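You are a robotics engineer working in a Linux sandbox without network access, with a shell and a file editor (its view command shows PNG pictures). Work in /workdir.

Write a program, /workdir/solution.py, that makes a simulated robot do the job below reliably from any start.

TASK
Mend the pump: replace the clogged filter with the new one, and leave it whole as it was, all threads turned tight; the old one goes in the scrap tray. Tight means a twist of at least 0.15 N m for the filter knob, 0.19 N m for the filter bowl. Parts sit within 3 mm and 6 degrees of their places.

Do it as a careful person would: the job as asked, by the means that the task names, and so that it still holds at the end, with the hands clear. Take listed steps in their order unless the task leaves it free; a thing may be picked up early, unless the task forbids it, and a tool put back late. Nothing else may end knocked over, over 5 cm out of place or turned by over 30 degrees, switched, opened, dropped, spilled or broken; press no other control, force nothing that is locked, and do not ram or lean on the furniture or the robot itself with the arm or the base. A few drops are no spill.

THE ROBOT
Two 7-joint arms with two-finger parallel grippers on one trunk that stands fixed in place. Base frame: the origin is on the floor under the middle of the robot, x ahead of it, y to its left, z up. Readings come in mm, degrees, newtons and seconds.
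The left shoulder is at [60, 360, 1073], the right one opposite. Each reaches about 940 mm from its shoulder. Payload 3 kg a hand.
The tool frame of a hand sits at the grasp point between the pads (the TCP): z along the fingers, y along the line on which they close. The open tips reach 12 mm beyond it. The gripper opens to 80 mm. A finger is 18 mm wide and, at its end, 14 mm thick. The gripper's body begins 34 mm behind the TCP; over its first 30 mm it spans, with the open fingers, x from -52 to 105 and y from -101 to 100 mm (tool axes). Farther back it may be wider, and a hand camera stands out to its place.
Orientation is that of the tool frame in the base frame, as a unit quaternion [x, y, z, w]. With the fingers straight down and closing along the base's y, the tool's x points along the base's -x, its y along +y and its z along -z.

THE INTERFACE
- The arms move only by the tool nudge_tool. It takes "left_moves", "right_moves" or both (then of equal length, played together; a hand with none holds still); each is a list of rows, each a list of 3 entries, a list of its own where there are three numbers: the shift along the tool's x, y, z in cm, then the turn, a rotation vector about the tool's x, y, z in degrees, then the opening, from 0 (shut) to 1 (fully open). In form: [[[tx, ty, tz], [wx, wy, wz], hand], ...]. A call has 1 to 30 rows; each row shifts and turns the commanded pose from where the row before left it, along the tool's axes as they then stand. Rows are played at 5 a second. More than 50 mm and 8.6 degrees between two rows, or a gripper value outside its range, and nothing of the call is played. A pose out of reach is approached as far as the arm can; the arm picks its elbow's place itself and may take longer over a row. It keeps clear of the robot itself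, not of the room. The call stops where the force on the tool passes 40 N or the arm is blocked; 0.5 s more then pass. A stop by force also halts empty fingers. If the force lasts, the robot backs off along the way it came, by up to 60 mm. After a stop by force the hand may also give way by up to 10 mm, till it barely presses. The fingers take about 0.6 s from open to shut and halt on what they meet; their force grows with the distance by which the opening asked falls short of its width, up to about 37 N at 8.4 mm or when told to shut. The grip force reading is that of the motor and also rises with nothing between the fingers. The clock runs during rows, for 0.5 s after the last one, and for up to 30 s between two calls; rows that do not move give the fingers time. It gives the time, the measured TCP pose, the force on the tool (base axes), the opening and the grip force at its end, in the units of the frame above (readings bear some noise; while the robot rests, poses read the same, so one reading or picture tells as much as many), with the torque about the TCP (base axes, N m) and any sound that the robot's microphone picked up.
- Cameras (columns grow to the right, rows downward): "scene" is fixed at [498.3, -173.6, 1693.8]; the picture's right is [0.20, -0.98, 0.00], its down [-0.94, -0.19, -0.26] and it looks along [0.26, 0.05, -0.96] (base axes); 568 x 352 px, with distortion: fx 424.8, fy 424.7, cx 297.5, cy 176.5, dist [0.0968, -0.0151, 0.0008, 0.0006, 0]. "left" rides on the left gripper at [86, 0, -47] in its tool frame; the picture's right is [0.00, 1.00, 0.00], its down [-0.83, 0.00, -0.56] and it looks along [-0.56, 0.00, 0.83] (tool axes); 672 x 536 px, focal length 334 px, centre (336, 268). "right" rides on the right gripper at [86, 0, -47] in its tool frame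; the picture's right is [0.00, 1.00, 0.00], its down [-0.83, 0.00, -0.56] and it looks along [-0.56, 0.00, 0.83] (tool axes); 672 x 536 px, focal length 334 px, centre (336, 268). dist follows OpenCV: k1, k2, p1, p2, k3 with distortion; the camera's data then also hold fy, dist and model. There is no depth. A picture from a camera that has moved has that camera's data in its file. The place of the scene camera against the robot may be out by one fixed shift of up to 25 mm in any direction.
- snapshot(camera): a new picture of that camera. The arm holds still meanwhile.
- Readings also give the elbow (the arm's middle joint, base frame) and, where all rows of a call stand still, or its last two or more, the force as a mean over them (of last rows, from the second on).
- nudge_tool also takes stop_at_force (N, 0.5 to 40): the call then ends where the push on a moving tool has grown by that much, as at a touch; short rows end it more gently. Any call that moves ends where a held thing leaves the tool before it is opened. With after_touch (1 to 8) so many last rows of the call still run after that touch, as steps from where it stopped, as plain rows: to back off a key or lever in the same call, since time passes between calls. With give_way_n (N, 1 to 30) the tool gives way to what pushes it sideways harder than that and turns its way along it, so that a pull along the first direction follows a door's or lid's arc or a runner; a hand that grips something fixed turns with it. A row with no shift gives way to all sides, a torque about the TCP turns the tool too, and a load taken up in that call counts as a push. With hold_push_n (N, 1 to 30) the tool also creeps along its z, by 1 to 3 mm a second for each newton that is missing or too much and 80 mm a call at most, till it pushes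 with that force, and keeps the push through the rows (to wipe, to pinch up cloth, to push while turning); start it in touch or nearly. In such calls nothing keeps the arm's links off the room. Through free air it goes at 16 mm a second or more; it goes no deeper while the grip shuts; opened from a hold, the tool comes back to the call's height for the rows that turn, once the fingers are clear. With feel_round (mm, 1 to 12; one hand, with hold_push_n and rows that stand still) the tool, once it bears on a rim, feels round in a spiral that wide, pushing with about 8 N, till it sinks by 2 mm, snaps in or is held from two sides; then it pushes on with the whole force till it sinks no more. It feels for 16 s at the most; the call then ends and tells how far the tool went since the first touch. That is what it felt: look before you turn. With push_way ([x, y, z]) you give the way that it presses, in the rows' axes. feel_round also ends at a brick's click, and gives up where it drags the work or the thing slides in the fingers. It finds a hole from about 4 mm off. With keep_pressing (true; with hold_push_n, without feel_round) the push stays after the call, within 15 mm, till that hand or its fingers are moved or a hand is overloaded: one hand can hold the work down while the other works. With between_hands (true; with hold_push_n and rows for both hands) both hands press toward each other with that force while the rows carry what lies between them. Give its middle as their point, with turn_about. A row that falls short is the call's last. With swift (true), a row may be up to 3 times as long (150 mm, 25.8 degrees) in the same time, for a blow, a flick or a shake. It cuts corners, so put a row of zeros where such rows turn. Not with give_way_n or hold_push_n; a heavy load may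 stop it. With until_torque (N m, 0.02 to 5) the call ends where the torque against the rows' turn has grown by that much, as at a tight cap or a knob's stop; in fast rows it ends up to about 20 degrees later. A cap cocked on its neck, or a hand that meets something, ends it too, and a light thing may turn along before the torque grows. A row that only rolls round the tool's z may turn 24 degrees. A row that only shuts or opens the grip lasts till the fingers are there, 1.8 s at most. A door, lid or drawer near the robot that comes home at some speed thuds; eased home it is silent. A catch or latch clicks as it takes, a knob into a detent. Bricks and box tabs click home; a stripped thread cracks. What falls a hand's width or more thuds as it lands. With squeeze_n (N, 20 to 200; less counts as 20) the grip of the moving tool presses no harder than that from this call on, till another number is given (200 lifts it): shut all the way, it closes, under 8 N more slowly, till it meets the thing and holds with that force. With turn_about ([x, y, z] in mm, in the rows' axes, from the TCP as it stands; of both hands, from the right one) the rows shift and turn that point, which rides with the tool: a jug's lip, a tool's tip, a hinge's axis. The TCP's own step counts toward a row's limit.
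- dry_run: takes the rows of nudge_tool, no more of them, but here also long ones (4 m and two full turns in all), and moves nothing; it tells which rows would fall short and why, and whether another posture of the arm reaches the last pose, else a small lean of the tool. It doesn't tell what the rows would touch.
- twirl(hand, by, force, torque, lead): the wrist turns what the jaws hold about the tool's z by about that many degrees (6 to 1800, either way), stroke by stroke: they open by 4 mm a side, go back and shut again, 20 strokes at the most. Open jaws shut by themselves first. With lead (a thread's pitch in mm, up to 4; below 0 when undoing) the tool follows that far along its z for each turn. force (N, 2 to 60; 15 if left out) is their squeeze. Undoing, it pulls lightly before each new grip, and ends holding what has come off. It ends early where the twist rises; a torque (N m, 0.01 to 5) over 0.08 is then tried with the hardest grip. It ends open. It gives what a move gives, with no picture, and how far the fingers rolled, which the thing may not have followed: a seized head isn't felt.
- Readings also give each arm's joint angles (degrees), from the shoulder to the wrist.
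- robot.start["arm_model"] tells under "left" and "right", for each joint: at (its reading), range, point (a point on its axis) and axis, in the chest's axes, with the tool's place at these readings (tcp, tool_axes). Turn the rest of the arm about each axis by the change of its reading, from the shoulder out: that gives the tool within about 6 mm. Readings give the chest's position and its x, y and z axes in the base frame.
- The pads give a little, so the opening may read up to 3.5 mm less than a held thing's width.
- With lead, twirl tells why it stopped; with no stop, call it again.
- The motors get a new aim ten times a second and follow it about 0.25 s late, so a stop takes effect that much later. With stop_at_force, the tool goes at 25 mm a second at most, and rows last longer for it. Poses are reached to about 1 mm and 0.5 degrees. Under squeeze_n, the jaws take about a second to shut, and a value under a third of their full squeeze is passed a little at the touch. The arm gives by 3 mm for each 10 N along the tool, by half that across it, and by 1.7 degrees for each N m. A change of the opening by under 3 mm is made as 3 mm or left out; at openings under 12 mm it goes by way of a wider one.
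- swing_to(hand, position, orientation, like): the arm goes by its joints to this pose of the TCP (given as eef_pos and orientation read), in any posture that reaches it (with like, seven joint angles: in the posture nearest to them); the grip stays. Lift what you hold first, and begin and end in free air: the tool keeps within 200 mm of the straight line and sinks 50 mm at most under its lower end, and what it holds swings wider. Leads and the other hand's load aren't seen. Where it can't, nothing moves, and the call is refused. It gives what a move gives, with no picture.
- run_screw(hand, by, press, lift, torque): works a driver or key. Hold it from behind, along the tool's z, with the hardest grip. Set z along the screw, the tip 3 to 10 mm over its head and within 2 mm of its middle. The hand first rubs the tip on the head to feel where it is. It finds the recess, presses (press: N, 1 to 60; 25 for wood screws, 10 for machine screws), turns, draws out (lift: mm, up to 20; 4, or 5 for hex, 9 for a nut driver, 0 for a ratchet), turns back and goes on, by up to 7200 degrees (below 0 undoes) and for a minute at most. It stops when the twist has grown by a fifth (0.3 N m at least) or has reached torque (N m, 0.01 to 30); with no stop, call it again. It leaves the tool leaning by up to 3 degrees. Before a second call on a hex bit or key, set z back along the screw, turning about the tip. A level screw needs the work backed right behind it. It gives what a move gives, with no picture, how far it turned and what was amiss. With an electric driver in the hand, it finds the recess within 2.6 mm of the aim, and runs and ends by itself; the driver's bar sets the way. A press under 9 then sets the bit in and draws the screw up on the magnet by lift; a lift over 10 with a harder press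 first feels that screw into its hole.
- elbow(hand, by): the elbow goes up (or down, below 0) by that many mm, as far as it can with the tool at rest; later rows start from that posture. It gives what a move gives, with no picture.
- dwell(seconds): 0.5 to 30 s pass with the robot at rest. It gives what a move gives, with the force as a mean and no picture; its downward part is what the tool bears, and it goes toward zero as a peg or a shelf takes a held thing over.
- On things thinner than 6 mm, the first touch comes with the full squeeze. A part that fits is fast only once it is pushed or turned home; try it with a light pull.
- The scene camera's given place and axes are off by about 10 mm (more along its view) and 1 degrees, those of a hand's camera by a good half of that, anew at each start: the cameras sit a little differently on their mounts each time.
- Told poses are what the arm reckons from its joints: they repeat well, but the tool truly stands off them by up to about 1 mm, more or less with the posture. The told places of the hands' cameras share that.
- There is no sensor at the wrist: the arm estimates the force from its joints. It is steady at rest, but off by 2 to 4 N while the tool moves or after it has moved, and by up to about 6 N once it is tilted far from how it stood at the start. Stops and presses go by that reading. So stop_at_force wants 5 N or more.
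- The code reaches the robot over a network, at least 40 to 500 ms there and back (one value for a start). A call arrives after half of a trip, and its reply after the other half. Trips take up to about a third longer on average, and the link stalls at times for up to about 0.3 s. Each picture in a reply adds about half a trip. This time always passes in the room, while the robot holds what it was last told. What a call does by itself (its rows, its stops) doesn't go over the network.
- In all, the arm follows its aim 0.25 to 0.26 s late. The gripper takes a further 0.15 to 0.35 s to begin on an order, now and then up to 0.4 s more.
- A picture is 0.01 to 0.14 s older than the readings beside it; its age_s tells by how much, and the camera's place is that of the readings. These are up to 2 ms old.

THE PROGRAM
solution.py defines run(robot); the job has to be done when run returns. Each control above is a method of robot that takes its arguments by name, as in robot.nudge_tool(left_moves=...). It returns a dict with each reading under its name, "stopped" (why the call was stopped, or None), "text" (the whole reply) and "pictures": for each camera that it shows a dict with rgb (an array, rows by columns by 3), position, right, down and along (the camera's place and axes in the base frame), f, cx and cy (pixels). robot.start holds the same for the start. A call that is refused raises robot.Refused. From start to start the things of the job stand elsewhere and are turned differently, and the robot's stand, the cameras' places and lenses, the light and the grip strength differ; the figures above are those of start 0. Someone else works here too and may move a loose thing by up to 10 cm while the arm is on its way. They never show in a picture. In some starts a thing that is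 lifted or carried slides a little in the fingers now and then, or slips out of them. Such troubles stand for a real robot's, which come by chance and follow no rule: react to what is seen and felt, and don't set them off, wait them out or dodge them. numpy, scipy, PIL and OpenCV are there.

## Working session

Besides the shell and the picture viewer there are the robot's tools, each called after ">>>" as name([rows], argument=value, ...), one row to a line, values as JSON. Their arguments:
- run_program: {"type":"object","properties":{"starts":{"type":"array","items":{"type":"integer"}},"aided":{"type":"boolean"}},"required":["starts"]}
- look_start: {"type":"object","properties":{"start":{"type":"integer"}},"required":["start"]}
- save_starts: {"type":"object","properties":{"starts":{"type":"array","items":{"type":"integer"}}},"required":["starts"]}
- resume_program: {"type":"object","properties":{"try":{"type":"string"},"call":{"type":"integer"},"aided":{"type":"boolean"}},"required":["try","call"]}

Start 0 reads:
clock: 0.0
left_eef_pos: [478.7, 79.1, 1049.7]
left_orientation: [0.0, 1.0, 0.0, 0.0]
left_wrist_force: [0.0, 0.0, 0.0]
left_torque: [0.0, -0.02, 0.02]
left_width: 80.1
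left_grasp_force: 0.0
left_joint angles: [29.1, -6.1, 4.6, 128.9, 0.6, 57.1, 33.4]
left_elbow: [98.9, 331.1, 1396.2]
right_eef_pos: [420.0, -320.0, 1026.3]
right_orientation: [0.001, 1.0, 0.0, 0.0]
right_wrist_force: [-0.1, -0.1, 0.1]
right_torque: [0.01, -0.01, 0.0]
right_width: 80.1
right_grasp_force: 0.1
right_joint angles: [1.9, -30.1, 4.5, 155.3, 2.7, 54.8, 4.2]
right_elbow: [-28.2, -356.0, 1388.0]
chest position: [-0.2, 0.3, 1073.0]
chest axes: [[1.0, -0.0002, 0.0], [0.0002, 1.0, 0.0], [0.0, 0.0, 1.0]]
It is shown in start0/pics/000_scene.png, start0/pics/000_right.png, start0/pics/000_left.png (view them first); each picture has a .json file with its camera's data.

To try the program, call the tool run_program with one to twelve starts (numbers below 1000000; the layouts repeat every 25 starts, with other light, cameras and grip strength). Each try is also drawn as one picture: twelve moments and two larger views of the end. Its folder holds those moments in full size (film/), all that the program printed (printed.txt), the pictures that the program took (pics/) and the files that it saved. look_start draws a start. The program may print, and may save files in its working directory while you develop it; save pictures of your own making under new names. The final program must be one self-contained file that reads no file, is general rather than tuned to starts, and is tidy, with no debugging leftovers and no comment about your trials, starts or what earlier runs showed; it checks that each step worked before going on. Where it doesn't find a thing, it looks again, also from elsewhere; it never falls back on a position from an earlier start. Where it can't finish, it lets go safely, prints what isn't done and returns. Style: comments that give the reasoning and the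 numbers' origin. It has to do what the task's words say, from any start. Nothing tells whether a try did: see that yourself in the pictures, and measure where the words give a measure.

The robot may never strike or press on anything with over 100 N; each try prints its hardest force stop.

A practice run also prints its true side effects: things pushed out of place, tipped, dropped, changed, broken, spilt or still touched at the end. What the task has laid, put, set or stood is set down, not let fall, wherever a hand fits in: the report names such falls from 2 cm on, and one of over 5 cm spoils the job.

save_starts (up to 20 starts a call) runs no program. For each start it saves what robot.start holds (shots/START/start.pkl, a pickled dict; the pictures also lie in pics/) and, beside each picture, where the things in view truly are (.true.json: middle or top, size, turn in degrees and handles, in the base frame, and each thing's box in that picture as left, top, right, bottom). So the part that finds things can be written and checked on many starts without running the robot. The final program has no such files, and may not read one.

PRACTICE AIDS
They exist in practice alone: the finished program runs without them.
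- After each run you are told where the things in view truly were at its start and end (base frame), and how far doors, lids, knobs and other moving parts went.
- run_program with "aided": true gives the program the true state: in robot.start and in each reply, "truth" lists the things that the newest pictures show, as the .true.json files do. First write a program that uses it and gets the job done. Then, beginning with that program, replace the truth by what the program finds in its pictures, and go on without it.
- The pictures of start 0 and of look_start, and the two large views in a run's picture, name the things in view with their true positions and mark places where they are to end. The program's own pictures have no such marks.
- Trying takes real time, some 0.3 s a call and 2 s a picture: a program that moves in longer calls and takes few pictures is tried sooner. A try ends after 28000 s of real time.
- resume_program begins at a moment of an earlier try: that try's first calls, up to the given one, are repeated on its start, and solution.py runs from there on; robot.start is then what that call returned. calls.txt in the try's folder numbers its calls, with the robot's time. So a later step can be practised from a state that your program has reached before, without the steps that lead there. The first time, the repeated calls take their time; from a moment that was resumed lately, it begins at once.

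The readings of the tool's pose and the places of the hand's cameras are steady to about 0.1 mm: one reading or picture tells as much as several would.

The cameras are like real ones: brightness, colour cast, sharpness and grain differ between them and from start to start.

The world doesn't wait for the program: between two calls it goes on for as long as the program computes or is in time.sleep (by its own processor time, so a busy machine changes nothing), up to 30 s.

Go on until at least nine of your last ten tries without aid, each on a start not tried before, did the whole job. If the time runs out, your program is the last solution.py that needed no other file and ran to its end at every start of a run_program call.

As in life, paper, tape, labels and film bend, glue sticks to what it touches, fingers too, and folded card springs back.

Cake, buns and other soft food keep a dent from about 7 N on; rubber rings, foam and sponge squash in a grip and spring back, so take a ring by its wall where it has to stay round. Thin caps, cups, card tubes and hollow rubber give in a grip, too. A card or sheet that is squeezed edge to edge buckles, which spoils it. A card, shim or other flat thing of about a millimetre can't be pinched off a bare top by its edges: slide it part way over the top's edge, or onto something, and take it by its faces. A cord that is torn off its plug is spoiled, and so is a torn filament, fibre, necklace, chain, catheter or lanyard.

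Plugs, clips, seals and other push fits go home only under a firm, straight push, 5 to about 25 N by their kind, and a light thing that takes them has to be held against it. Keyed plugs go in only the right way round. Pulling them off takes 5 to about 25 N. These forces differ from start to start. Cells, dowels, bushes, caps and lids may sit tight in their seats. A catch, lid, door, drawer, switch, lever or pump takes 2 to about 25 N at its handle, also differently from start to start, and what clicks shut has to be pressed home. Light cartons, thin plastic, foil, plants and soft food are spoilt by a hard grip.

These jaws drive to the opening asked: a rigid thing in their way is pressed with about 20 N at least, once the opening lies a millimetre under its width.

```bash
cd /workdir && ls -laR . | head -50 && cat start0/pics/*.json && nproc && free -g && python3 -c "import cv2, scipy, numpy; print(cv2.__version__, scipy.__version__, numpy.__version__)"
```

```text
.:
total 16
drwxr-xr-x  4 agent agent 4096 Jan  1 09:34 .
drwxr-xr-x 22 root  root  4096 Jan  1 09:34 ..
drwxr-xr-x  2 agent agent 4096 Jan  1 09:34 pics
drwxr-xr-x  3 agent agent 4096 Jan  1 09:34 start0

./pics:
total 8
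drwxr-xr-x 2 agent agent 4096 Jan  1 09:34 .
drwxr-xr-x 4 agent agent 4096 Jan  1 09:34 ..

./start0:
total 12
drwxr-xr-x 3 agent agent 4096 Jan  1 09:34 .
drwxr-xr-x 4 agent agent 4096 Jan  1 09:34 ..
drwxr-xr-x 2 agent agent 4096 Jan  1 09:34 pics

./start0/pics:
total 1280
drwxr-xr-x 2 agent agent   4096 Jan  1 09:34 .
drwxr-xr-x 3 agent agent   4096 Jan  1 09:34 ..
-rw-r--r-- 1 agent agent    192 Jan  1  1970 000_left.json
-rw-r--r-- 1 agent agent 504946 Jan  1  1970 000_left.png
-rw-r--r-- 1 agent agent    194 Jan  1  1970 000_right.json
-rw-r--r-- 1 agent agent 503185 Jan  1  1970 000_right.png
-rw-r--r-- 1 agent agent    275 Jan  1  1970 000_scene.json
-rw-r--r-- 1 agent agent 277066 Jan  1  1970 000_scene.png
{"position": [393.0, 79.7, 1098.8], "right": [-0.0009, 1.0, 0.0009], "down": [0.8262, 0.0002, 0.5634], "along": [0.5634, 0.0012, -0.8262], "f": 334.2, "cx": 336.0, "cy": 268.0, "age_s": 0.034}{"position": [334.6, -320.1, 1072.5], "right": [-0.0006, 1.0, 0.0011], "down": [0.8267, -0.0001, 0.5627], "along": [0.5627, 0.0012, -0.8267], "f": 334.2, "cx": 336.0, "cy": 268.0, "age_s": 0.05}{"position": [498.3, -173.6, 1693.8], "right": [0.2017, -0.9795, 0.0], "down": [-0.9447, -0.1945, -0.2641], "along": [0.2587, 0.0533, -0.9645], "f": 424.8, "cx": 297.5, "cy": 176.5, "fy": 424.7, "dist": [0.0968, -0.0151, 0.0008, 0.0006, 0], "model": "radial", "age_s": 0.106}2
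               total        used        free      shared  buff/cache   available
Mem:               3           0           3           0           0           3
Swap:              0           0           0
4.12.0 1.16.1 2.3.5
```

View /workdir/start0/pics/000_scene.png

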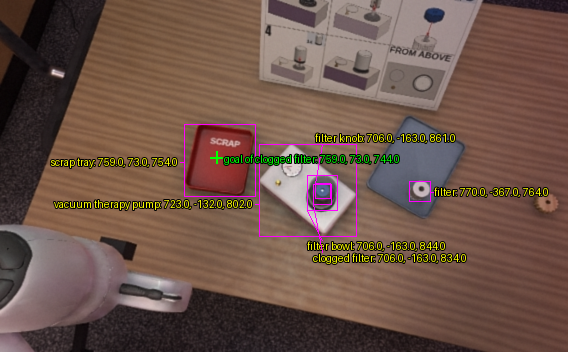

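View /workdir/start0/pics/000_right.png

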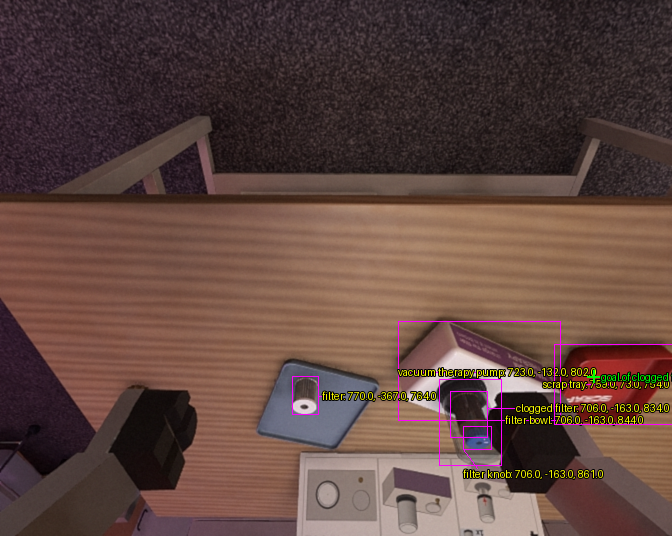

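View /workdir/start0/pics/000_left.png

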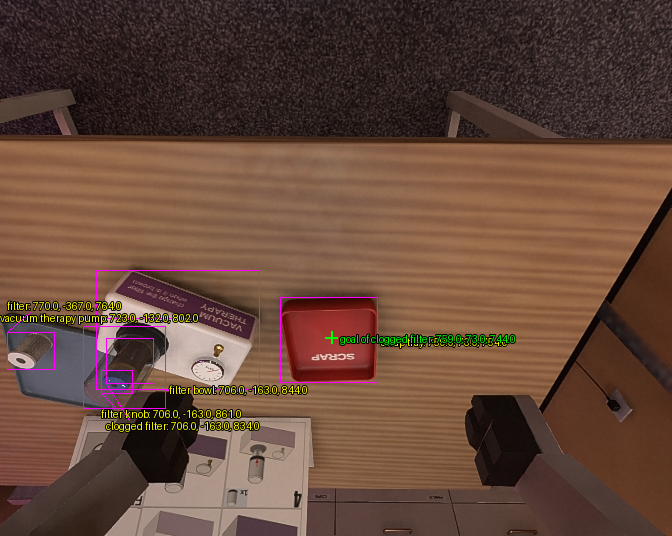

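>>> save_starts(starts=[0,1,2,3,4,5,6,7,8,9,10,11,12])

```text
shots/0: start.pkl, pics/000_scene.true.json, pics/000_right.true.json, pics/000_left.true.json
shots/1: start.pkl, pics/000_scene.true.json, pics/000_right.true.json, pics/000_left.true.json
shots/2: start.pkl, pics/000_scene.true.json, pics/000_right.true.json, pics/000_left.true.json
shots/3: start.pkl, pics/000_scene.true.json, pics/000_right.true.json, pics/000_left.true.json
shots/4: start.pkl, pics/000_scene.true.json, pics/000_right.true.json, pics/000_left.true.json
shots/5: start.pkl, pics/000_scene.true.json, pics/000_right.true.json, pics/000_left.true.json
shots/6: start.pkl, pics/000_scene.true.json, pics/000_right.true.json, pics/000_left.true.json
shots/7: start.pkl, pics/000_scene.true.json, pics/000_right.true.json, pics/000_left.true.json
shots/8: start.pkl, pics/000_scene.true.json, pics/000_right.true.json, pics/000_left.true.json
shots/9: start.pkl, pics/000_scene.true.json, pics/000_right.true.json, pics/000_left.true.json
shots/10: start.pkl, pics/000_scene.true.json, pics/000_right.true.json, pics/000_left.true.json
shots/11: start.pkl, pics/000_scene.true.json, pics/000_right.true.json, pics/000_left.true.json
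shots/12: start.pkl, pics/000_scene.true.json, pics/000_right.true.json, pics/000_left.true.json
```

```bash
cd /workdir && ls shots/0 shots/0/pics && cat shots/0/pics/000_scene.true.json && python3 -c "
import pickle
s=pickle.load(open('shots/0/start.pkl','rb'))
for k,v in s.items():
    if k=='pictures':
        for c,p in v.items(): print(c,{a:(b.shape if a=='rgb' else b) for a,b in p.items()})
    else: print(k,':',v)
"
```

```text
shots/0:
pics
start.pkl

shots/0/pics:
000_left.json
000_left.png
000_left.true.json
000_right.json
000_right.png
000_right.true.json
000_scene.json
000_scene.png
000_scene.true.json
{"time_s": 0.0, "things": [{"name": "vacuum therapy pump", "centre": [723.0, -132.0, 802.0], "size": [180.0, 110.0, 124.0], "yaw": -118.0, "tilt": 0, "foot_top_z": [740.0, 864.0], "box": [259, 144, 356, 236]}, {"name": "filter", "centre": [770.0, -367.0, 764.0], "size": [34.0, 32.0, 40.0], "yaw": -110.0, "tilt": 0, "foot_top_z": [744.0, 784.0], "box": [409, 181, 430, 201]}, {"name": "filter knob", "centre": [706.0, -163.0, 861.0], "size": [28.0, 27.0, 15.0], "yaw": -118.0, "tilt": 0, "foot_top_z": [854.0, 869.0], "box": [315, 183, 330, 198]}, {"name": "filter bowl", "centre": [706.0, -163.0, 844.0], "size": [55.0, 55.0, 75.0], "yaw": -118.0, "tilt": 0, "foot_top_z": [806.0, 881.0], "box": [307, 175, 337, 210]}, {"name": "clogged filter", "centre": [706.0, -163.0, 834.0], "size": [34.0, 32.0, 40.0], "yaw": -118.0, "tilt": 0, "foot_top_z": [814.0, 854.0], "box": [313, 184, 331, 204]}, {"name": "scrap", "top": [759.0, 73.0, 744.0], "size": [124.0, 144.0], "yaw": -87.0}, {"name": "scrap tray", "centre": [759.0, 73.0, 754.0], "size": [130.0, 150.0, 28.0], "yaw": -87.0, "tilt": 0, "foot_top_z": [740.0, 768.0], "box": [184, 124, 255, 196]}]}stopped : None
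text : clock: 0.0
left_eef_pos: [478.7, 79.1, 1049.7]
left_orientation: [0.0, 1.0, 0.0, 0.0]
left_wrist_force: [0.0, 0.0, 0.0]
left_torque: [0.0, -0.02, 0.02]
left_width: 80.1
left_grasp_force: 0.0
left_joint angles: [29.1, -6.1, 4.6, 128.9, 0.6, 57.1, 33.4]
left_elbow: [98.9, 331.1, 1396.2]
right_eef_pos: [420.0, -320.0, 1026.3]
right_orientation: [0.001, 1.0, 0.0, 0.0]
right_wrist_force: [-0.1, -0.1, 0.1]
right_torque: [0.01, -0.01, 0.0]
right_width: 80.1
right_grasp_force: 0.1
right_joint angles: [1.9, -30.1, 4.5, 155.3, 2.7, 54.8, 4.2]
right_elbow: [-28.2, -356.0, 1388.0]
chest position: [-0.2, 0.3, 1073.0]
chest axes: [[1.0, -0.0002, 0.0], [0.0002, 1.0, 0.0], [0.0, 0.0, 1.0]]
clock : 0.0
left_eef_pos : [478.7, 79.1, 1049.7]
left_orientation : [0.0, 1.0, 0.0, 0.0]
left_wrist_force : [0.0, 0.0, 0.0]
left_torque : [0.0, -0.02, 0.02]
left_width : 80.1
left_grasp_force : 0.0
left_joint angles : [29.1, -6.1, 4.6, 128.9, 0.6, 57.1, 33.4]
left_elbow : [98.9, 331.1, 1396.2]
right_eef_pos : [420.0, -320.0, 1026.3]
right_orientation : [0.001, 1.0, 0.0, 0.0]
right_wrist_force : [-0.1, -0.1, 0.1]
right_torque : [0.01, -0.01, 0.0]
right_width : 80.1
right_grasp_force : 0.1
right_joint angles : [1.9, -30.1, 4.5, 155.3, 2.7, 54.8, 4.2]
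right_elbow : [-28.2, -356.0, 1388.0]
chest position : [-0.2, 0.3, 1073.0]
chest axes : [[1.0, -0.0002, 0.0], [0.0002, 1.0, 0.0], [0.0, 0.0, 1.0]]
scene {'position': array([ 498.3, -173.6, 1693.8]), 'right': array([ 0.2017, -0.9795,  0.    ]), 'down': array([-0.9447, -0.1945, -0.2641]), 'along': array([ 0.2587,  0.0533, -0.9645]), 'f': 424.8, 'cx': 297.5, 'cy': 176.5, 'fy': 424.7, 'dist': array([ 0.0968, -0.0151,  0.0008,  0.0006,  0.    ]), 'model': 'radial', 'age_s': 0.106, 'rgb': (352, 568, 3)}
right {'position': array([ 334.6, -320.1, 1072.5]), 'right': array([-6.0e-04,  1.0e+00,  1.1e-03]), 'down': array([ 8.267e-01, -1.000e-04,  5.627e-01]), 'along': array([ 0.5627,  0.0012, -0.8267]), 'f': 334.2, 'cx': 336.0, 'cy': 268.0, 'age_s': 0.05, 'rgb': (536, 672, 3)}
left {'position': array([ 393. ,   79.7, 1098.8]), 'right': array([-9.e-04,  1.e+00,  9.e-04]), 'down': array([8.262e-01, 2.000e-04, 5.634e-01]), 'along': array([ 0.5634,  0.0012, -0.8262]), 'f': 334.2, 'cx': 336.0, 'cy': 268.0, 'age_s': 0.034, 'rgb': (536, 672, 3)}
arm_model : {'left': {'at': [29.11, -6.07, 4.64, 128.93, 0.58, 57.1, 33.4], 'range': [[-164.0, 164.0], [-99.0, 99.0], [-164.0, 164.0], [6.0, 174.0], [-164.0, 164.0], [-33.0, 179.0], [-209.0, 119.0]], 'point': [[60.0, 360.0, 0.0], [60.0, 360.0, 0.0], [30.8, 376.3, 314.2], [99.0, 330.6, 322.9], [405.1, 127.7, 183.7], [405.1, 127.7, 183.7], [478.6, 79.2, 76.8]], 'axis': [[0.0, 0.0, -1.0], [0.4865, 0.8737, 0.0], [0.0924, -0.0514, -0.9944], [0.5552, 0.8317, 0.0086], [-0.701, 0.4624, 0.5429], [0.5507, 0.8347, 0.0001], [-0.0004, 0.0001, 1.0]], 'slides': [False, False, False, False, False, False, False], 'tcp': [478.7, 79.2, -23.2], 'tool_axes': [[-1.0, 0.0002, -0.0004], [0.0002, 1.0, -0.0001], [0.0004, -0.0001, -1.0]]}, 'right': {'at': [1.89, -30.1, 4.45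, 155.3, 2.74, 54.79, 4.21], 'range': [[-164.0, 164.0], [-99.0, 99.0], [-164.0, 164.0], [6.0, 174.0], [-164.0, 164.0], [-33.0, 179.0], [-209.0, 119.0]], 'point': [[60.0, -360.0, 0.0], [60.0, -360.0, 0.0], [-98.4, -365.2, 273.4], [-27.5, -356.5, 314.6], [332.5, -326.3, 160.4], [332.5, -326.3, 160.4], [420.2, -319.9, 53.3]], 'axis': [[0.0, 0.0, 1.0], [-0.0331, 0.9995, 0.0], [-0.5012, -0.0166, 0.8652], [-0.1001, 0.9942, -0.0389], [0.8145, 0.0594, -0.5771], [-0.0727, 0.9974, 0.0001], [-0.0006, 0.0001, -1.0]], 'slides': [False, False, False, False, False, False, False], 'tcp': [420.1, -319.9, -46.7], 'tool_axes': [[-1.0, 0.0007, 0.0006], [0.0007, 1.0, 0.0001], [-0.0006, 0.0001, -1.0]]}}
```

>>> save_starts(starts=[13,14,15,16,17,18,19,20,21,22,23,24])

```text
shots/13: start.pkl, pics/000_scene.true.json, pics/000_right.true.json, pics/000_left.true.json
shots/14: start.pkl, pics/000_scene.true.json, pics/000_right.true.json, pics/000_left.true.json
shots/15: start.pkl, pics/000_scene.true.json, pics/000_right.true.json, pics/000_left.true.json
shots/16: start.pkl, pics/000_scene.true.json, pics/000_right.true.json, pics/000_left.true.json
shots/17: start.pkl, pics/000_scene.true.json, pics/000_right.true.json, pics/000_left.true.json
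shots/18: start.pkl, pics/000_scene.true.json, pics/000_right.true.json, pics/000_left.true.json
shots/19: start.pkl, pics/000_scene.true.json, pics/000_right.true.json, pics/000_left.true.json
shots/20: start.pkl, pics/000_scene.true.json, pics/000_right.true.json, pics/000_left.true.json
shots/21: start.pkl, pics/000_scene.true.json, pics/000_right.true.json, pics/000_left.true.json
shots/22: start.pkl, pics/000_scene.true.json, pics/000_right.true.json, pics/000_left.true.json
shots/23: start.pkl, pics/000_scene.true.json, pics/000_right.true.json, pics/000_left.true.json
shots/24: start.pkl, pics/000_scene.true.json, pics/000_right.true.json, pics/000_left.true.json
```

```bash
cd /workdir && python3 -c "
import pickle,json
for i in range(25):
    s=pickle.load(open(f'shots/{i}/start.pkl','rb'))
    T={}
    for c in ['scene','left','right']:
        for t in json.load(open(f'shots/{i}/pics/000_{c}.true.json'))['things']: T[t['name']]=t
    print('--',i,s['left_eef_pos'],s['right_eef_pos'],s['chest position'],s['pictures']['scene']['position'],s['pictures']['scene']['rgb'].shape,s['pictures']['left']['rgb'].shape,s['pictures']['left']['f'])
    for n,t in T.items():
        if n!='scrap': print('    ',n,t.get('centre'),t['size'],t['yaw'],t.get('foot_top_z'))
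"
python3 -c "
import cv2,numpy as np
ims=[cv2.imread(f'/workdir/shots/{i}/pics/000_scene.png') for i in range(25)]
ims=[cv2.resize(i,(568,352)) for i in ims]
for k in range(3):
    sub=ims[k*9:k*9+9]
    while len(sub)<9: sub.append(np.zeros_like(ims[0]))
    cv2.imwrite(f'/tmp/m{k}.png',np.vstack([np.hstack(sub[r*3:r*3+3]) for r in range(3)]))
"
```

```text
-- 0 [478.7, 79.1, 1049.7] [420.0, -320.0, 1026.3] [-0.2, 0.3, 1073.0] [ 498.3 -173.6 1693.8] (352, 568, 3) (536, 672, 3) 334.2
     vacuum therapy pump [723.0, -132.0, 802.0] [180.0, 110.0, 124.0] -118.0 [740.0, 864.0]
     filter [770.0, -367.0, 764.0] [34.0, 32.0, 40.0] -110.0 [744.0, 784.0]
     filter knob [706.0, -163.0, 861.0] [28.0, 27.0, 15.0] -118.0 [854.0, 869.0]
     filter bowl [706.0, -163.0, 844.0] [55.0, 55.0, 75.0] -118.0 [806.0, 881.0]
     clogged filter [706.0, -163.0, 834.0] [34.0, 32.0, 40.0] -118.0 [814.0, 854.0]
     scrap tray [759.0, 73.0, 754.0] [130.0, 150.0, 28.0] -87.0 [740.0, 768.0]
-- 1 [635.7, 22.5, 1098.5] [430.9, -283.7, 1057.7] [0.1, -0.0, 1073.0] [ 574.6   59.9 1696.9] (352, 568, 3) (536, 672, 3) 334.2
     vacuum therapy pump [720.0, -186.0, 802.0] [180.0, 110.0, 124.0] -106.0 [740.0, 864.0]
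     filter [816.0, -446.0, 764.0] [34.0, 32.0, 40.0] -103.0 [744.0, 784.0]
     filter knob [710.0, -221.0, 861.0] [28.0, 27.0, 15.0] -106.0 [854.0, 869.0]
     filter bowl [710.0, -221.0, 844.0] [55.0, 55.0, 75.0] -106.0 [806.0, 881.0]
     clogged filter [710.0, -221.0, 834.0] [34.0, 32.0, 40.0] -106.0 [814.0, 854.0]
     scrap tray [842.0, 23.0, 754.0] [130.0, 150.0, 28.0] -89.0 [740.0, 768.0]
-- 2 [407.7, 46.4, 1104.0] [558.2, -414.4, 1050.8] [0.1, -0.1, 1073.1] [ 541.7 -176.6 1730.1] (352, 568, 3) (536, 672, 3) 334.2
     vacuum therapy pump [684.0, -138.0, 802.0] [180.0, 110.0, 124.0] -91.0 [740.0, 864.0]
     filter [728.0, -395.0, 764.0] [34.0, 32.0, 40.0] -94.0 [744.0, 784.0]
     filter knob [684.0, -174.0, 861.0] [28.0, 27.0, 15.0] -91.0 [854.0, 869.0]
     filter bowl [684.0, -174.0, 844.0] [55.0, 55.0, 75.0] -91.0 [806.0, 881.0]
     clogged filter [684.0, -174.0, 834.0] [34.0, 32.0, 40.0] -91.0 [814.0, 854.0]
     spares tray [785.0, -369.0, 746.0] [150.0, 200.0, 12.0] -94.0 [740.0, 752.0]
     ribbed pale wheel [800.0, -630.0, 750.0] [44.0, 42.0, 20.0] 9.0 [740.0, 760.0]
-- 3 [405.4, 63.3, 1112.9] [476.6, -358.2, 1095.5] [0.0, 0.2, 1072.9] [ 490.9   31.  1688. ] (352, 568, 3) (536, 672, 3) 334.2
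     vacuum therapy pump [832.0, -134.0, 802.0] [180.0, 110.0, 124.0] -78.0 [740.0, 864.0]
     filter [774.0, -394.0, 764.0] [34.0, 32.0, 40.0] -88.0 [744.0, 784.0]
     filter knob [840.0, -170.0, 861.0] [28.0, 27.0, 15.0] -78.0 [854.0, 869.0]
     filter bowl [840.0, -170.0, 844.0] [55.0, 55.0, 75.0] -78.0 [806.0, 881.0]
     clogged filter [840.0, -170.0, 834.0] [34.0, 32.0, 40.0] -78.0 [814.0, 854.0]
-- 4 [632.6, 178.3, 1131.2] [452.2, -320.0, 1095.4] [0.1, -0.0, 1073.1] [ 255.7  -50.1 1973.3] (352, 568, 3) (536, 672, 3) 334.2
     vacuum therapy pump [709.0, -143.0, 802.0] [180.0, 110.0, 124.0] -88.0 [740.0, 864.0]
     filter [733.0, -374.0, 764.0] [34.0, 32.0, 40.0] -112.0 [744.0, 784.0]
     filter knob [711.0, -179.0, 861.0] [28.0, 27.0, 15.0] -88.0 [854.0, 869.0]
     filter bowl [711.0, -179.0, 844.0] [55.0, 55.0, 75.0] -88.0 [806.0, 881.0]
     clogged filter [711.0, -179.0, 834.0] [34.0, 32.0, 40.0] -88.0 [814.0, 854.0]
     scrap tray [808.0, 107.0, 754.0] [130.0, 150.0, 28.0] -109.0 [740.0, 768.0]
-- 5 [611.3, 143.8, 1115.0] [543.0, -425.0, 1114.0] [0.0, 0.0, 1073.2] [ 469.9 -270.6 1686.2] (352, 568, 3) (536, 672, 3) 334.2
     vacuum therapy pump [773.0, -149.0, 802.0] [180.0, 110.0, 124.0] -93.0 [740.0, 864.0]
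     filter [763.0, -397.0, 764.0] [34.0, 32.0, 40.0] -109.0 [744.0, 784.0]
     filter knob [771.0, -184.0, 861.0] [28.0, 27.0, 15.0] -93.0 [854.0, 869.0]
     filter bowl [771.0, -184.0, 844.0] [55.0, 55.0, 75.0] -93.0 [806.0, 881.0]
     clogged filter [771.0, -184.0, 834.0] [34.0, 32.0, 40.0] -93.0 [814.0, 854.0]
     scrap tray [830.0, 86.0, 754.0] [130.0, 150.0, 28.0] -107.0 [740.0, 768.0]
-- 6 [479.2, 77.6, 1055.9] [415.6, -306.6, 1126.0] [-0.1, -0.2, 1073.1] [ 489.4 -358.4 1703. ] (352, 568, 3) (536, 672, 3) 334.2
     vacuum therapy pump [693.0, -138.0, 802.0] [180.0, 110.0, 124.0] -37.0 [740.0, 864.0]
     filter [731.0, -383.0, 764.0] [34.0, 32.0, 40.0] -87.0 [744.0, 784.0]
     filter knob [722.0, -160.0, 861.0] [28.0, 27.0, 15.0] -37.0 [854.0, 869.0]
     filter bowl [722.0, -160.0, 844.0] [55.0, 55.0, 75.0] -37.0 [806.0, 881.0]
     clogged filter [722.0, -160.0, 834.0] [34.0, 32.0, 40.0] -37.0 [814.0, 854.0]
     scrap tray [776.0, 65.0, 754.0] [130.0, 150.0, 28.0] -66.0 [740.0, 768.0]
-- 7 [597.8, 192.3, 1053.5] [463.5, -296.0, 1026.2] [0.1, 0.0, 1073.0] [ 452.7 -682.6 1374.9] (352, 568, 3) (536, 672, 3) 334.2
     vacuum therapy pump [739.0, -127.0, 802.0] [180.0, 110.0, 124.0] -38.0 [740.0, 864.0]
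     filter [737.0, -385.0, 764.0] [34.0, 32.0, 40.0] -115.0 [744.0, 784.0]
     filter knob [767.0, -149.0, 861.0] [28.0, 27.0, 15.0] -38.0 [854.0, 869.0]
     filter bowl [767.0, -149.0, 844.0] [55.0, 55.0, 75.0] -38.0 [806.0, 881.0]
     clogged filter [767.0, -149.0, 834.0] [34.0, 32.0, 40.0] -38.0 [814.0, 854.0]
     scrap tray [785.0, 83.0, 754.0] [130.0, 150.0, 28.0] -96.0 [740.0, 768.0]
     spares tray [799.0, -381.0, 746.0] [150.0, 200.0, 12.0] -115.0 [740.0, 752.0]
-- 8 [506.7, 116.4, 1114.1] [430.2, -365.8, 1082.5] [0.1, -0.0, 1072.9] [ 405.1 -166.7 1672.6] (352, 568, 3) (536, 672, 3) 334.2
     vacuum therapy pump [744.0, -143.0, 802.0] [180.0, 110.0, 124.0] -98.0 [740.0, 864.0]
     filter [769.0, -422.0, 764.0] [34.0, 32.0, 40.0] -64.0 [744.0, 784.0]
     filter knob [740.0, -178.0, 861.0] [28.0, 27.0, 15.0] -98.0 [854.0, 869.0]
     filter bowl [740.0, -178.0, 844.0] [55.0, 55.0, 75.0] -98.0 [806.0, 881.0]
     clogged filter [740.0, -178.0, 834.0] [34.0, 32.0, 40.0] -98.0 [814.0, 854.0]
-- 9 [662.8, 164.6, 1089.8] [554.9, -416.0, 1116.2] [0.1, -0.1, 1073.1] [ 463.8 -122.5 1696.3] (352, 568, 3) (536, 672, 3) 334.2
     vacuum therapy pump [735.0, -146.0, 802.0] [180.0, 110.0, 124.0] -80.0 [740.0, 864.0]
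     filter [747.0, -383.0, 764.0] [34.0, 32.0, 40.0] -107.0 [744.0, 784.0]
     filter knob [741.0, -182.0, 861.0] [28.0, 27.0, 15.0] -80.0 [854.0, 869.0]
     filter bowl [741.0, -182.0, 844.0] [55.0, 55.0, 75.0] -80.0 [806.0, 881.0]
     clogged filter [741.0, -182.0, 834.0] [34.0, 32.0, 40.0] -80.0 [814.0, 854.0]
     scrap tray [828.0, 104.0, 754.0] [130.0, 150.0, 28.0] -69.0 [740.0, 768.0]
-- 10 [647.1, 21.7, 1097.2] [470.6, -455.8, 1030.1] [0.0, 0.1, 1072.9] [ 510.3 -144.1 1697.6] (352, 568, 3) (536, 672, 3) 334.2
     vacuum therapy pump [736.0, -223.0, 802.0] [180.0, 110.0, 124.0] -113.0 [740.0, 864.0]
     filter [738.0, -507.0, 764.0] [34.0, 32.0, 40.0] -94.0 [744.0, 784.0]
     filter knob [722.0, -256.0, 861.0] [28.0, 27.0, 15.0] -113.0 [854.0, 869.0]
     filter bowl [722.0, -256.0, 844.0] [55.0, 55.0, 75.0] -113.0 [806.0, 881.0]
     clogged filter [722.0, -256.0, 834.0] [34.0, 32.0, 40.0] -113.0 [814.0, 854.0]
     scrap tray [744.0, 9.0, 754.0] [130.0, 150.0, 28.0] -103.0 [740.0, 768.0]
     spares tray [796.0, -481.0, 746.0] [150.0, 200.0, 12.0] -94.0 [740.0, 752.0]
-- 11 [404.9, 67.6, 1092.2] [486.4, -336.7, 1120.3] [0.1, -0.1, 1073.0] [ 514.6   -5.  1706.5] (352, 568, 3) (536, 672, 3) 334.2
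     vacuum therapy pump [660.0, -167.0, 802.0] [180.0, 110.0, 124.0] -90.0 [740.0, 864.0]
     filter [765.0, -385.0, 764.0] [34.0, 32.0, 40.0] -95.0 [744.0, 784.0]
     filter knob [660.0, -203.0, 861.0] [28.0, 27.0, 15.0] -90.0 [854.0, 869.0]
     filter bowl [660.0, -203.0, 844.0] [55.0, 55.0, 75.0] -90.0 [806.0, 881.0]
     clogged filter [660.0, -203.0, 834.0] [34.0, 32.0, 40.0] -90.0 [814.0, 854.0]
-- 12 [406.7, 55.4, 1108.7] [480.1, -356.7, 1085.9] [0.0, 0.0, 1073.1] [ 432.1 -124.3 1674.8] (352, 568, 3) (536, 672, 3) 334.2
     vacuum therapy pump [819.0, -127.0, 802.0] [180.0, 110.0, 124.0] -73.0 [740.0, 864.0]
     filter [739.0, -392.0, 764.0] [34.0, 32.0, 40.0] -107.0 [744.0, 784.0]
     filter knob [829.0, -161.0, 861.0] [28.0, 27.0, 15.0] -73.0 [854.0, 869.0]
     filter bowl [829.0, -161.0, 844.0] [55.0, 55.0, 75.0] -73.0 [806.0, 881.0]
     clogged filter [829.0, -161.0, 834.0] [34.0, 32.0, 40.0] -73.0 [814.0, 854.0]
-- 13 [683.2, 117.6, 1051.2] [450.0, -324.0, 1112.9] [-0.1, 0.0, 1073.1] [ 502.9  -22.  1731.8] (352, 568, 3) (536, 672, 3) 334.2
     vacuum therapy pump [843.0, -177.0, 802.0] [180.0, 110.0, 124.0] -129.0 [740.0, 864.0]
     filter [733.0, -466.0, 764.0] [34.0, 32.0, 40.0] -73.0 [744.0, 784.0]
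     filter knob [820.0, -205.0, 861.0] [28.0, 27.0, 15.0] -129.0 [854.0, 869.0]
     filter bowl [820.0, -205.0, 844.0] [55.0, 55.0, 75.0] -129.0 [806.0, 881.0]
     clogged filter [820.0, -205.0, 834.0] [34.0, 32.0, 40.0] -129.0 [814.0, 854.0]
     scrap tray [835.0, 61.0, 754.0] [130.0, 150.0, 28.0] -92.0 [740.0, 768.0]
-- 14 [407.8, 48.9, 1072.1] [546.4, -351.6, 1117.7] [0.1, 0.1, 1073.0] [ 491.    99.2 1653.8] (352, 568, 3) (536, 672, 3) 334.2
     vacuum therapy pump [678.0, -131.0, 802.0] [180.0, 110.0, 124.0] -91.0 [740.0, 864.0]
     filter [767.0, -366.0, 764.0] [34.0, 32.0, 40.0] -83.0 [744.0, 784.0]
     filter knob [677.0, -167.0, 861.0] [28.0, 27.0, 15.0] -91.0 [854.0, 869.0]
     filter bowl [677.0, -167.0, 844.0] [55.0, 55.0, 75.0] -91.0 [806.0, 881.0]
     clogged filter [677.0, -167.0, 834.0] [34.0, 32.0, 40.0] -91.0 [814.0, 854.0]
-- 15 [538.4, 1.4, 1085.5] [428.6, -423.2, 1043.9] [0.0, 0.0, 1073.0] [ 418.6 -247.9 1709.6] (352, 568, 3) (536, 672, 3) 334.2
     vacuum therapy pump [656.0, -222.0, 802.0] [180.0, 110.0, 124.0] -121.0 [740.0, 864.0]
     filter [750.0, -498.0, 764.0] [34.0, 32.0, 40.0] -101.0 [744.0, 784.0]
     filter knob [637.0, -253.0, 861.0] [28.0, 27.0, 15.0] -121.0 [854.0, 869.0]
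     filter bowl [637.0, -253.0, 844.0] [55.0, 55.0, 75.0] -121.0 [806.0, 881.0]
     clogged filter [637.0, -253.0, 834.0] [34.0, 32.0, 40.0] -121.0 [814.0, 854.0]
-- 16 [407.1, 52.1, 1047.9] [441.9, -311.7, 1072.5] [-0.0, 0.1, 1073.0] [ 402.7 -145.6 1675.9] (352, 568, 3) (536, 672, 3) 334.2
     vacuum therapy pump [716.0, -137.0, 802.0] [180.0, 110.0, 124.0] -31.0 [740.0, 864.0]
     filter [736.0, -423.0, 764.0] [34.0, 32.0, 40.0] -82.0 [744.0, 784.0]
     filter knob [747.0, -156.0, 861.0] [28.0, 27.0, 15.0] -31.0 [854.0, 869.0]
     filter bowl [747.0, -156.0, 844.0] [55.0, 55.0, 75.0] -31.0 [806.0, 881.0]
     clogged filter [747.0, -156.0, 834.0] [34.0, 32.0, 40.0] -31.0 [814.0, 854.0]
-- 17 [498.9, 153.2, 1132.2] [452.8, -332.9, 1085.2] [-0.0, 0.1, 1073.2] [ 568.7 -246.  1741.1] (352, 568, 3) (536, 672, 3) 334.2
     vacuum therapy pump [745.0, -132.0, 802.0] [180.0, 110.0, 124.0] -45.0 [740.0, 864.0]
     filter [779.0, -410.0, 764.0] [34.0, 32.0, 40.0] -81.0 [744.0, 784.0]
     filter knob [770.0, -157.0, 861.0] [28.0, 27.0, 15.0] -45.0 [854.0, 869.0]
     filter bowl [770.0, -157.0, 844.0] [55.0, 55.0, 75.0] -45.0 [806.0, 881.0]
     clogged filter [770.0, -157.0, 834.0] [34.0, 32.0, 40.0] -45.0 [814.0, 854.0]
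-- 18 [616.1, 183.3, 1112.6] [456.8, -254.5, 1097.8] [0.0, -0.0, 1073.0] [ 566.6  -94.3 1713.9] (352, 568, 3) (536, 672, 3) 334.2
     vacuum therapy pump [684.0, -120.0, 802.0] [180.0, 110.0, 124.0] -131.0 [740.0, 864.0]
     filter [755.0, -417.0, 764.0] [34.0, 32.0, 40.0] -80.0 [744.0, 784.0]
     filter knob [661.0, -147.0, 861.0] [28.0, 27.0, 15.0] -131.0 [854.0, 869.0]
     filter bowl [661.0, -147.0, 844.0] [55.0, 55.0, 75.0] -131.0 [806.0, 881.0]
     clogged filter [661.0, -147.0, 834.0] [34.0, 32.0, 40.0] -131.0 [814.0, 854.0]
     scrap tray [814.0, 97.0, 754.0] [130.0, 150.0, 28.0] -64.0 [740.0, 768.0]
-- 19 [481.1, 63.3, 1030.8] [503.1, -325.4, 1083.7] [-0.1, 0.1, 1072.9] [ 546.3 -214.4 1710. ] (352, 568, 3) (536, 672, 3) 334.2
     vacuum therapy pump [764.0, -116.0, 802.0] [180.0, 110.0, 124.0] -85.0 [740.0, 864.0]
     filter [762.0, -350.0, 764.0] [34.0, 32.0, 40.0] -99.0 [744.0, 784.0]
     filter knob [767.0, -152.0, 861.0] [28.0, 27.0, 15.0] -85.0 [854.0, 869.0]
     filter bowl [767.0, -152.0, 844.0] [55.0, 55.0, 75.0] -85.0 [806.0, 881.0]
     clogged filter [767.0, -152.0, 834.0] [34.0, 32.0, 40.0] -85.0 [814.0, 854.0]
     scrap tray [771.0, 93.0, 754.0] [130.0, 150.0, 28.0] -56.0 [740.0, 768.0]
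-- 20 [407.5, 46.3, 1058.5] [537.7, -377.7, 1094.0] [0.2, 0.1, 1073.0] [ 510.6  -56.8 1738.9] (352, 568, 3) (536, 672, 3) 334.2
     vacuum therapy pump [728.0, -140.0, 802.0] [180.0, 110.0, 124.0] -101.0 [740.0, 864.0]
     filter [750.0, -370.0, 764.0] [34.0, 32.0, 40.0] -99.0 [744.0, 784.0]
     filter knob [721.0, -175.0, 861.0] [28.0, 27.0, 15.0] -101.0 [854.0, 869.0]
     filter bowl [721.0, -175.0, 844.0] [55.0, 55.0, 75.0] -101.0 [806.0, 881.0]
     clogged filter [721.0, -175.0, 834.0] [34.0, 32.0, 40.0] -101.0 [814.0, 854.0]
     spares tray [809.0, -349.0, 746.0] [150.0, 200.0, 12.0] -99.0 [740.0, 752.0]
-- 21 [333.5, 36.7, 1128.7] [470.7, -359.1, 1046.5] [0.0, -0.1, 1073.1] [ 425.3 -109.4 1738.8] (352, 568, 3) (536, 672, 3) 334.2
     vacuum therapy pump [756.0, -142.0, 802.0] [180.0, 110.0, 124.0] -106.0 [740.0, 864.0]
     filter [759.0, -407.0, 764.0] [34.0, 32.0, 40.0] -73.0 [744.0, 784.0]
     filter knob [746.0, -177.0, 861.0] [28.0, 27.0, 15.0] -106.0 [854.0, 869.0]
     filter bowl [746.0, -177.0, 844.0] [55.0, 55.0, 75.0] -106.0 [806.0, 881.0]
     clogged filter [746.0, -177.0, 834.0] [34.0, 32.0, 40.0] -106.0 [814.0, 854.0]
-- 22 [609.2, 186.7, 1052.9] [440.1, -338.2, 1059.0] [0.0, -0.0, 1073.1] [ 493.1 -174.3 1735.3] (352, 568, 3) (536, 672, 3) 334.2
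     vacuum therapy pump [764.0, -120.0, 802.0] [180.0, 110.0, 124.0] -115.0 [740.0, 864.0]
     filter [776.0, -421.0, 764.0] [34.0, 32.0, 40.0] -82.0 [744.0, 784.0]
     filter knob [749.0, -153.0, 861.0] [28.0, 27.0, 15.0] -115.0 [854.0, 869.0]
     filter bowl [749.0, -153.0, 844.0] [55.0, 55.0, 75.0] -115.0 [806.0, 881.0]
     clogged filter [749.0, -153.0, 834.0] [34.0, 32.0, 40.0] -115.0 [814.0, 854.0]
     scrap tray [776.0, 102.0, 754.0] [130.0, 150.0, 28.0] -64.0 [740.0, 768.0]
-- 23 [610.1, 175.3, 1085.6] [520.6, -282.8, 1116.0] [0.1, -0.1, 1073.0] [ 505.7   35.5 1668.4] (352, 568, 3) (536, 672, 3) 334.2
     vacuum therapy pump [765.0, -113.0, 802.0] [180.0, 110.0, 124.0] -90.0 [740.0, 864.0]
     filter [729.0, -375.0, 764.0] [34.0, 32.0, 40.0] -93.0 [744.0, 784.0]
     filter knob [765.0, -149.0, 861.0] [28.0, 27.0, 15.0] -90.0 [854.0, 869.0]
     filter bowl [765.0, -149.0, 844.0] [55.0, 55.0, 75.0] -90.0 [806.0, 881.0]
     clogged filter [765.0, -149.0, 834.0] [34.0, 32.0, 40.0] -90.0 [814.0, 854.0]
     scrap tray [761.0, 93.0, 754.0] [130.0, 150.0, 28.0] -101.0 [740.0, 768.0]
-- 24 [481.7, 55.7, 1032.8] [465.3, -267.1, 1042.9] [-0.1, 0.0, 1073.0] [ 437.  -170.2 1641.5] (352, 568, 3) (536, 672, 3) 334.2
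     vacuum therapy pump [810.0, -133.0, 802.0] [180.0, 110.0, 124.0] -114.0 [740.0, 864.0]
     filter [792.0, -389.0, 764.0] [34.0, 32.0, 40.0] -79.0 [744.0, 784.0]
     filter knob [795.0, -166.0, 861.0] [28.0, 27.0, 15.0] -114.0 [854.0, 869.0]
     filter bowl [795.0, -166.0, 844.0] [55.0, 55.0, 75.0] -114.0 [806.0, 881.0]
     clogged filter [795.0, -166.0, 834.0] [34.0, 32.0, 40.0] -114.0 [814.0, 854.0]
     scrap tray [772.0, 79.0, 754.0] [130.0, 150.0, 28.0] -82.0 [740.0, 768.0]
```

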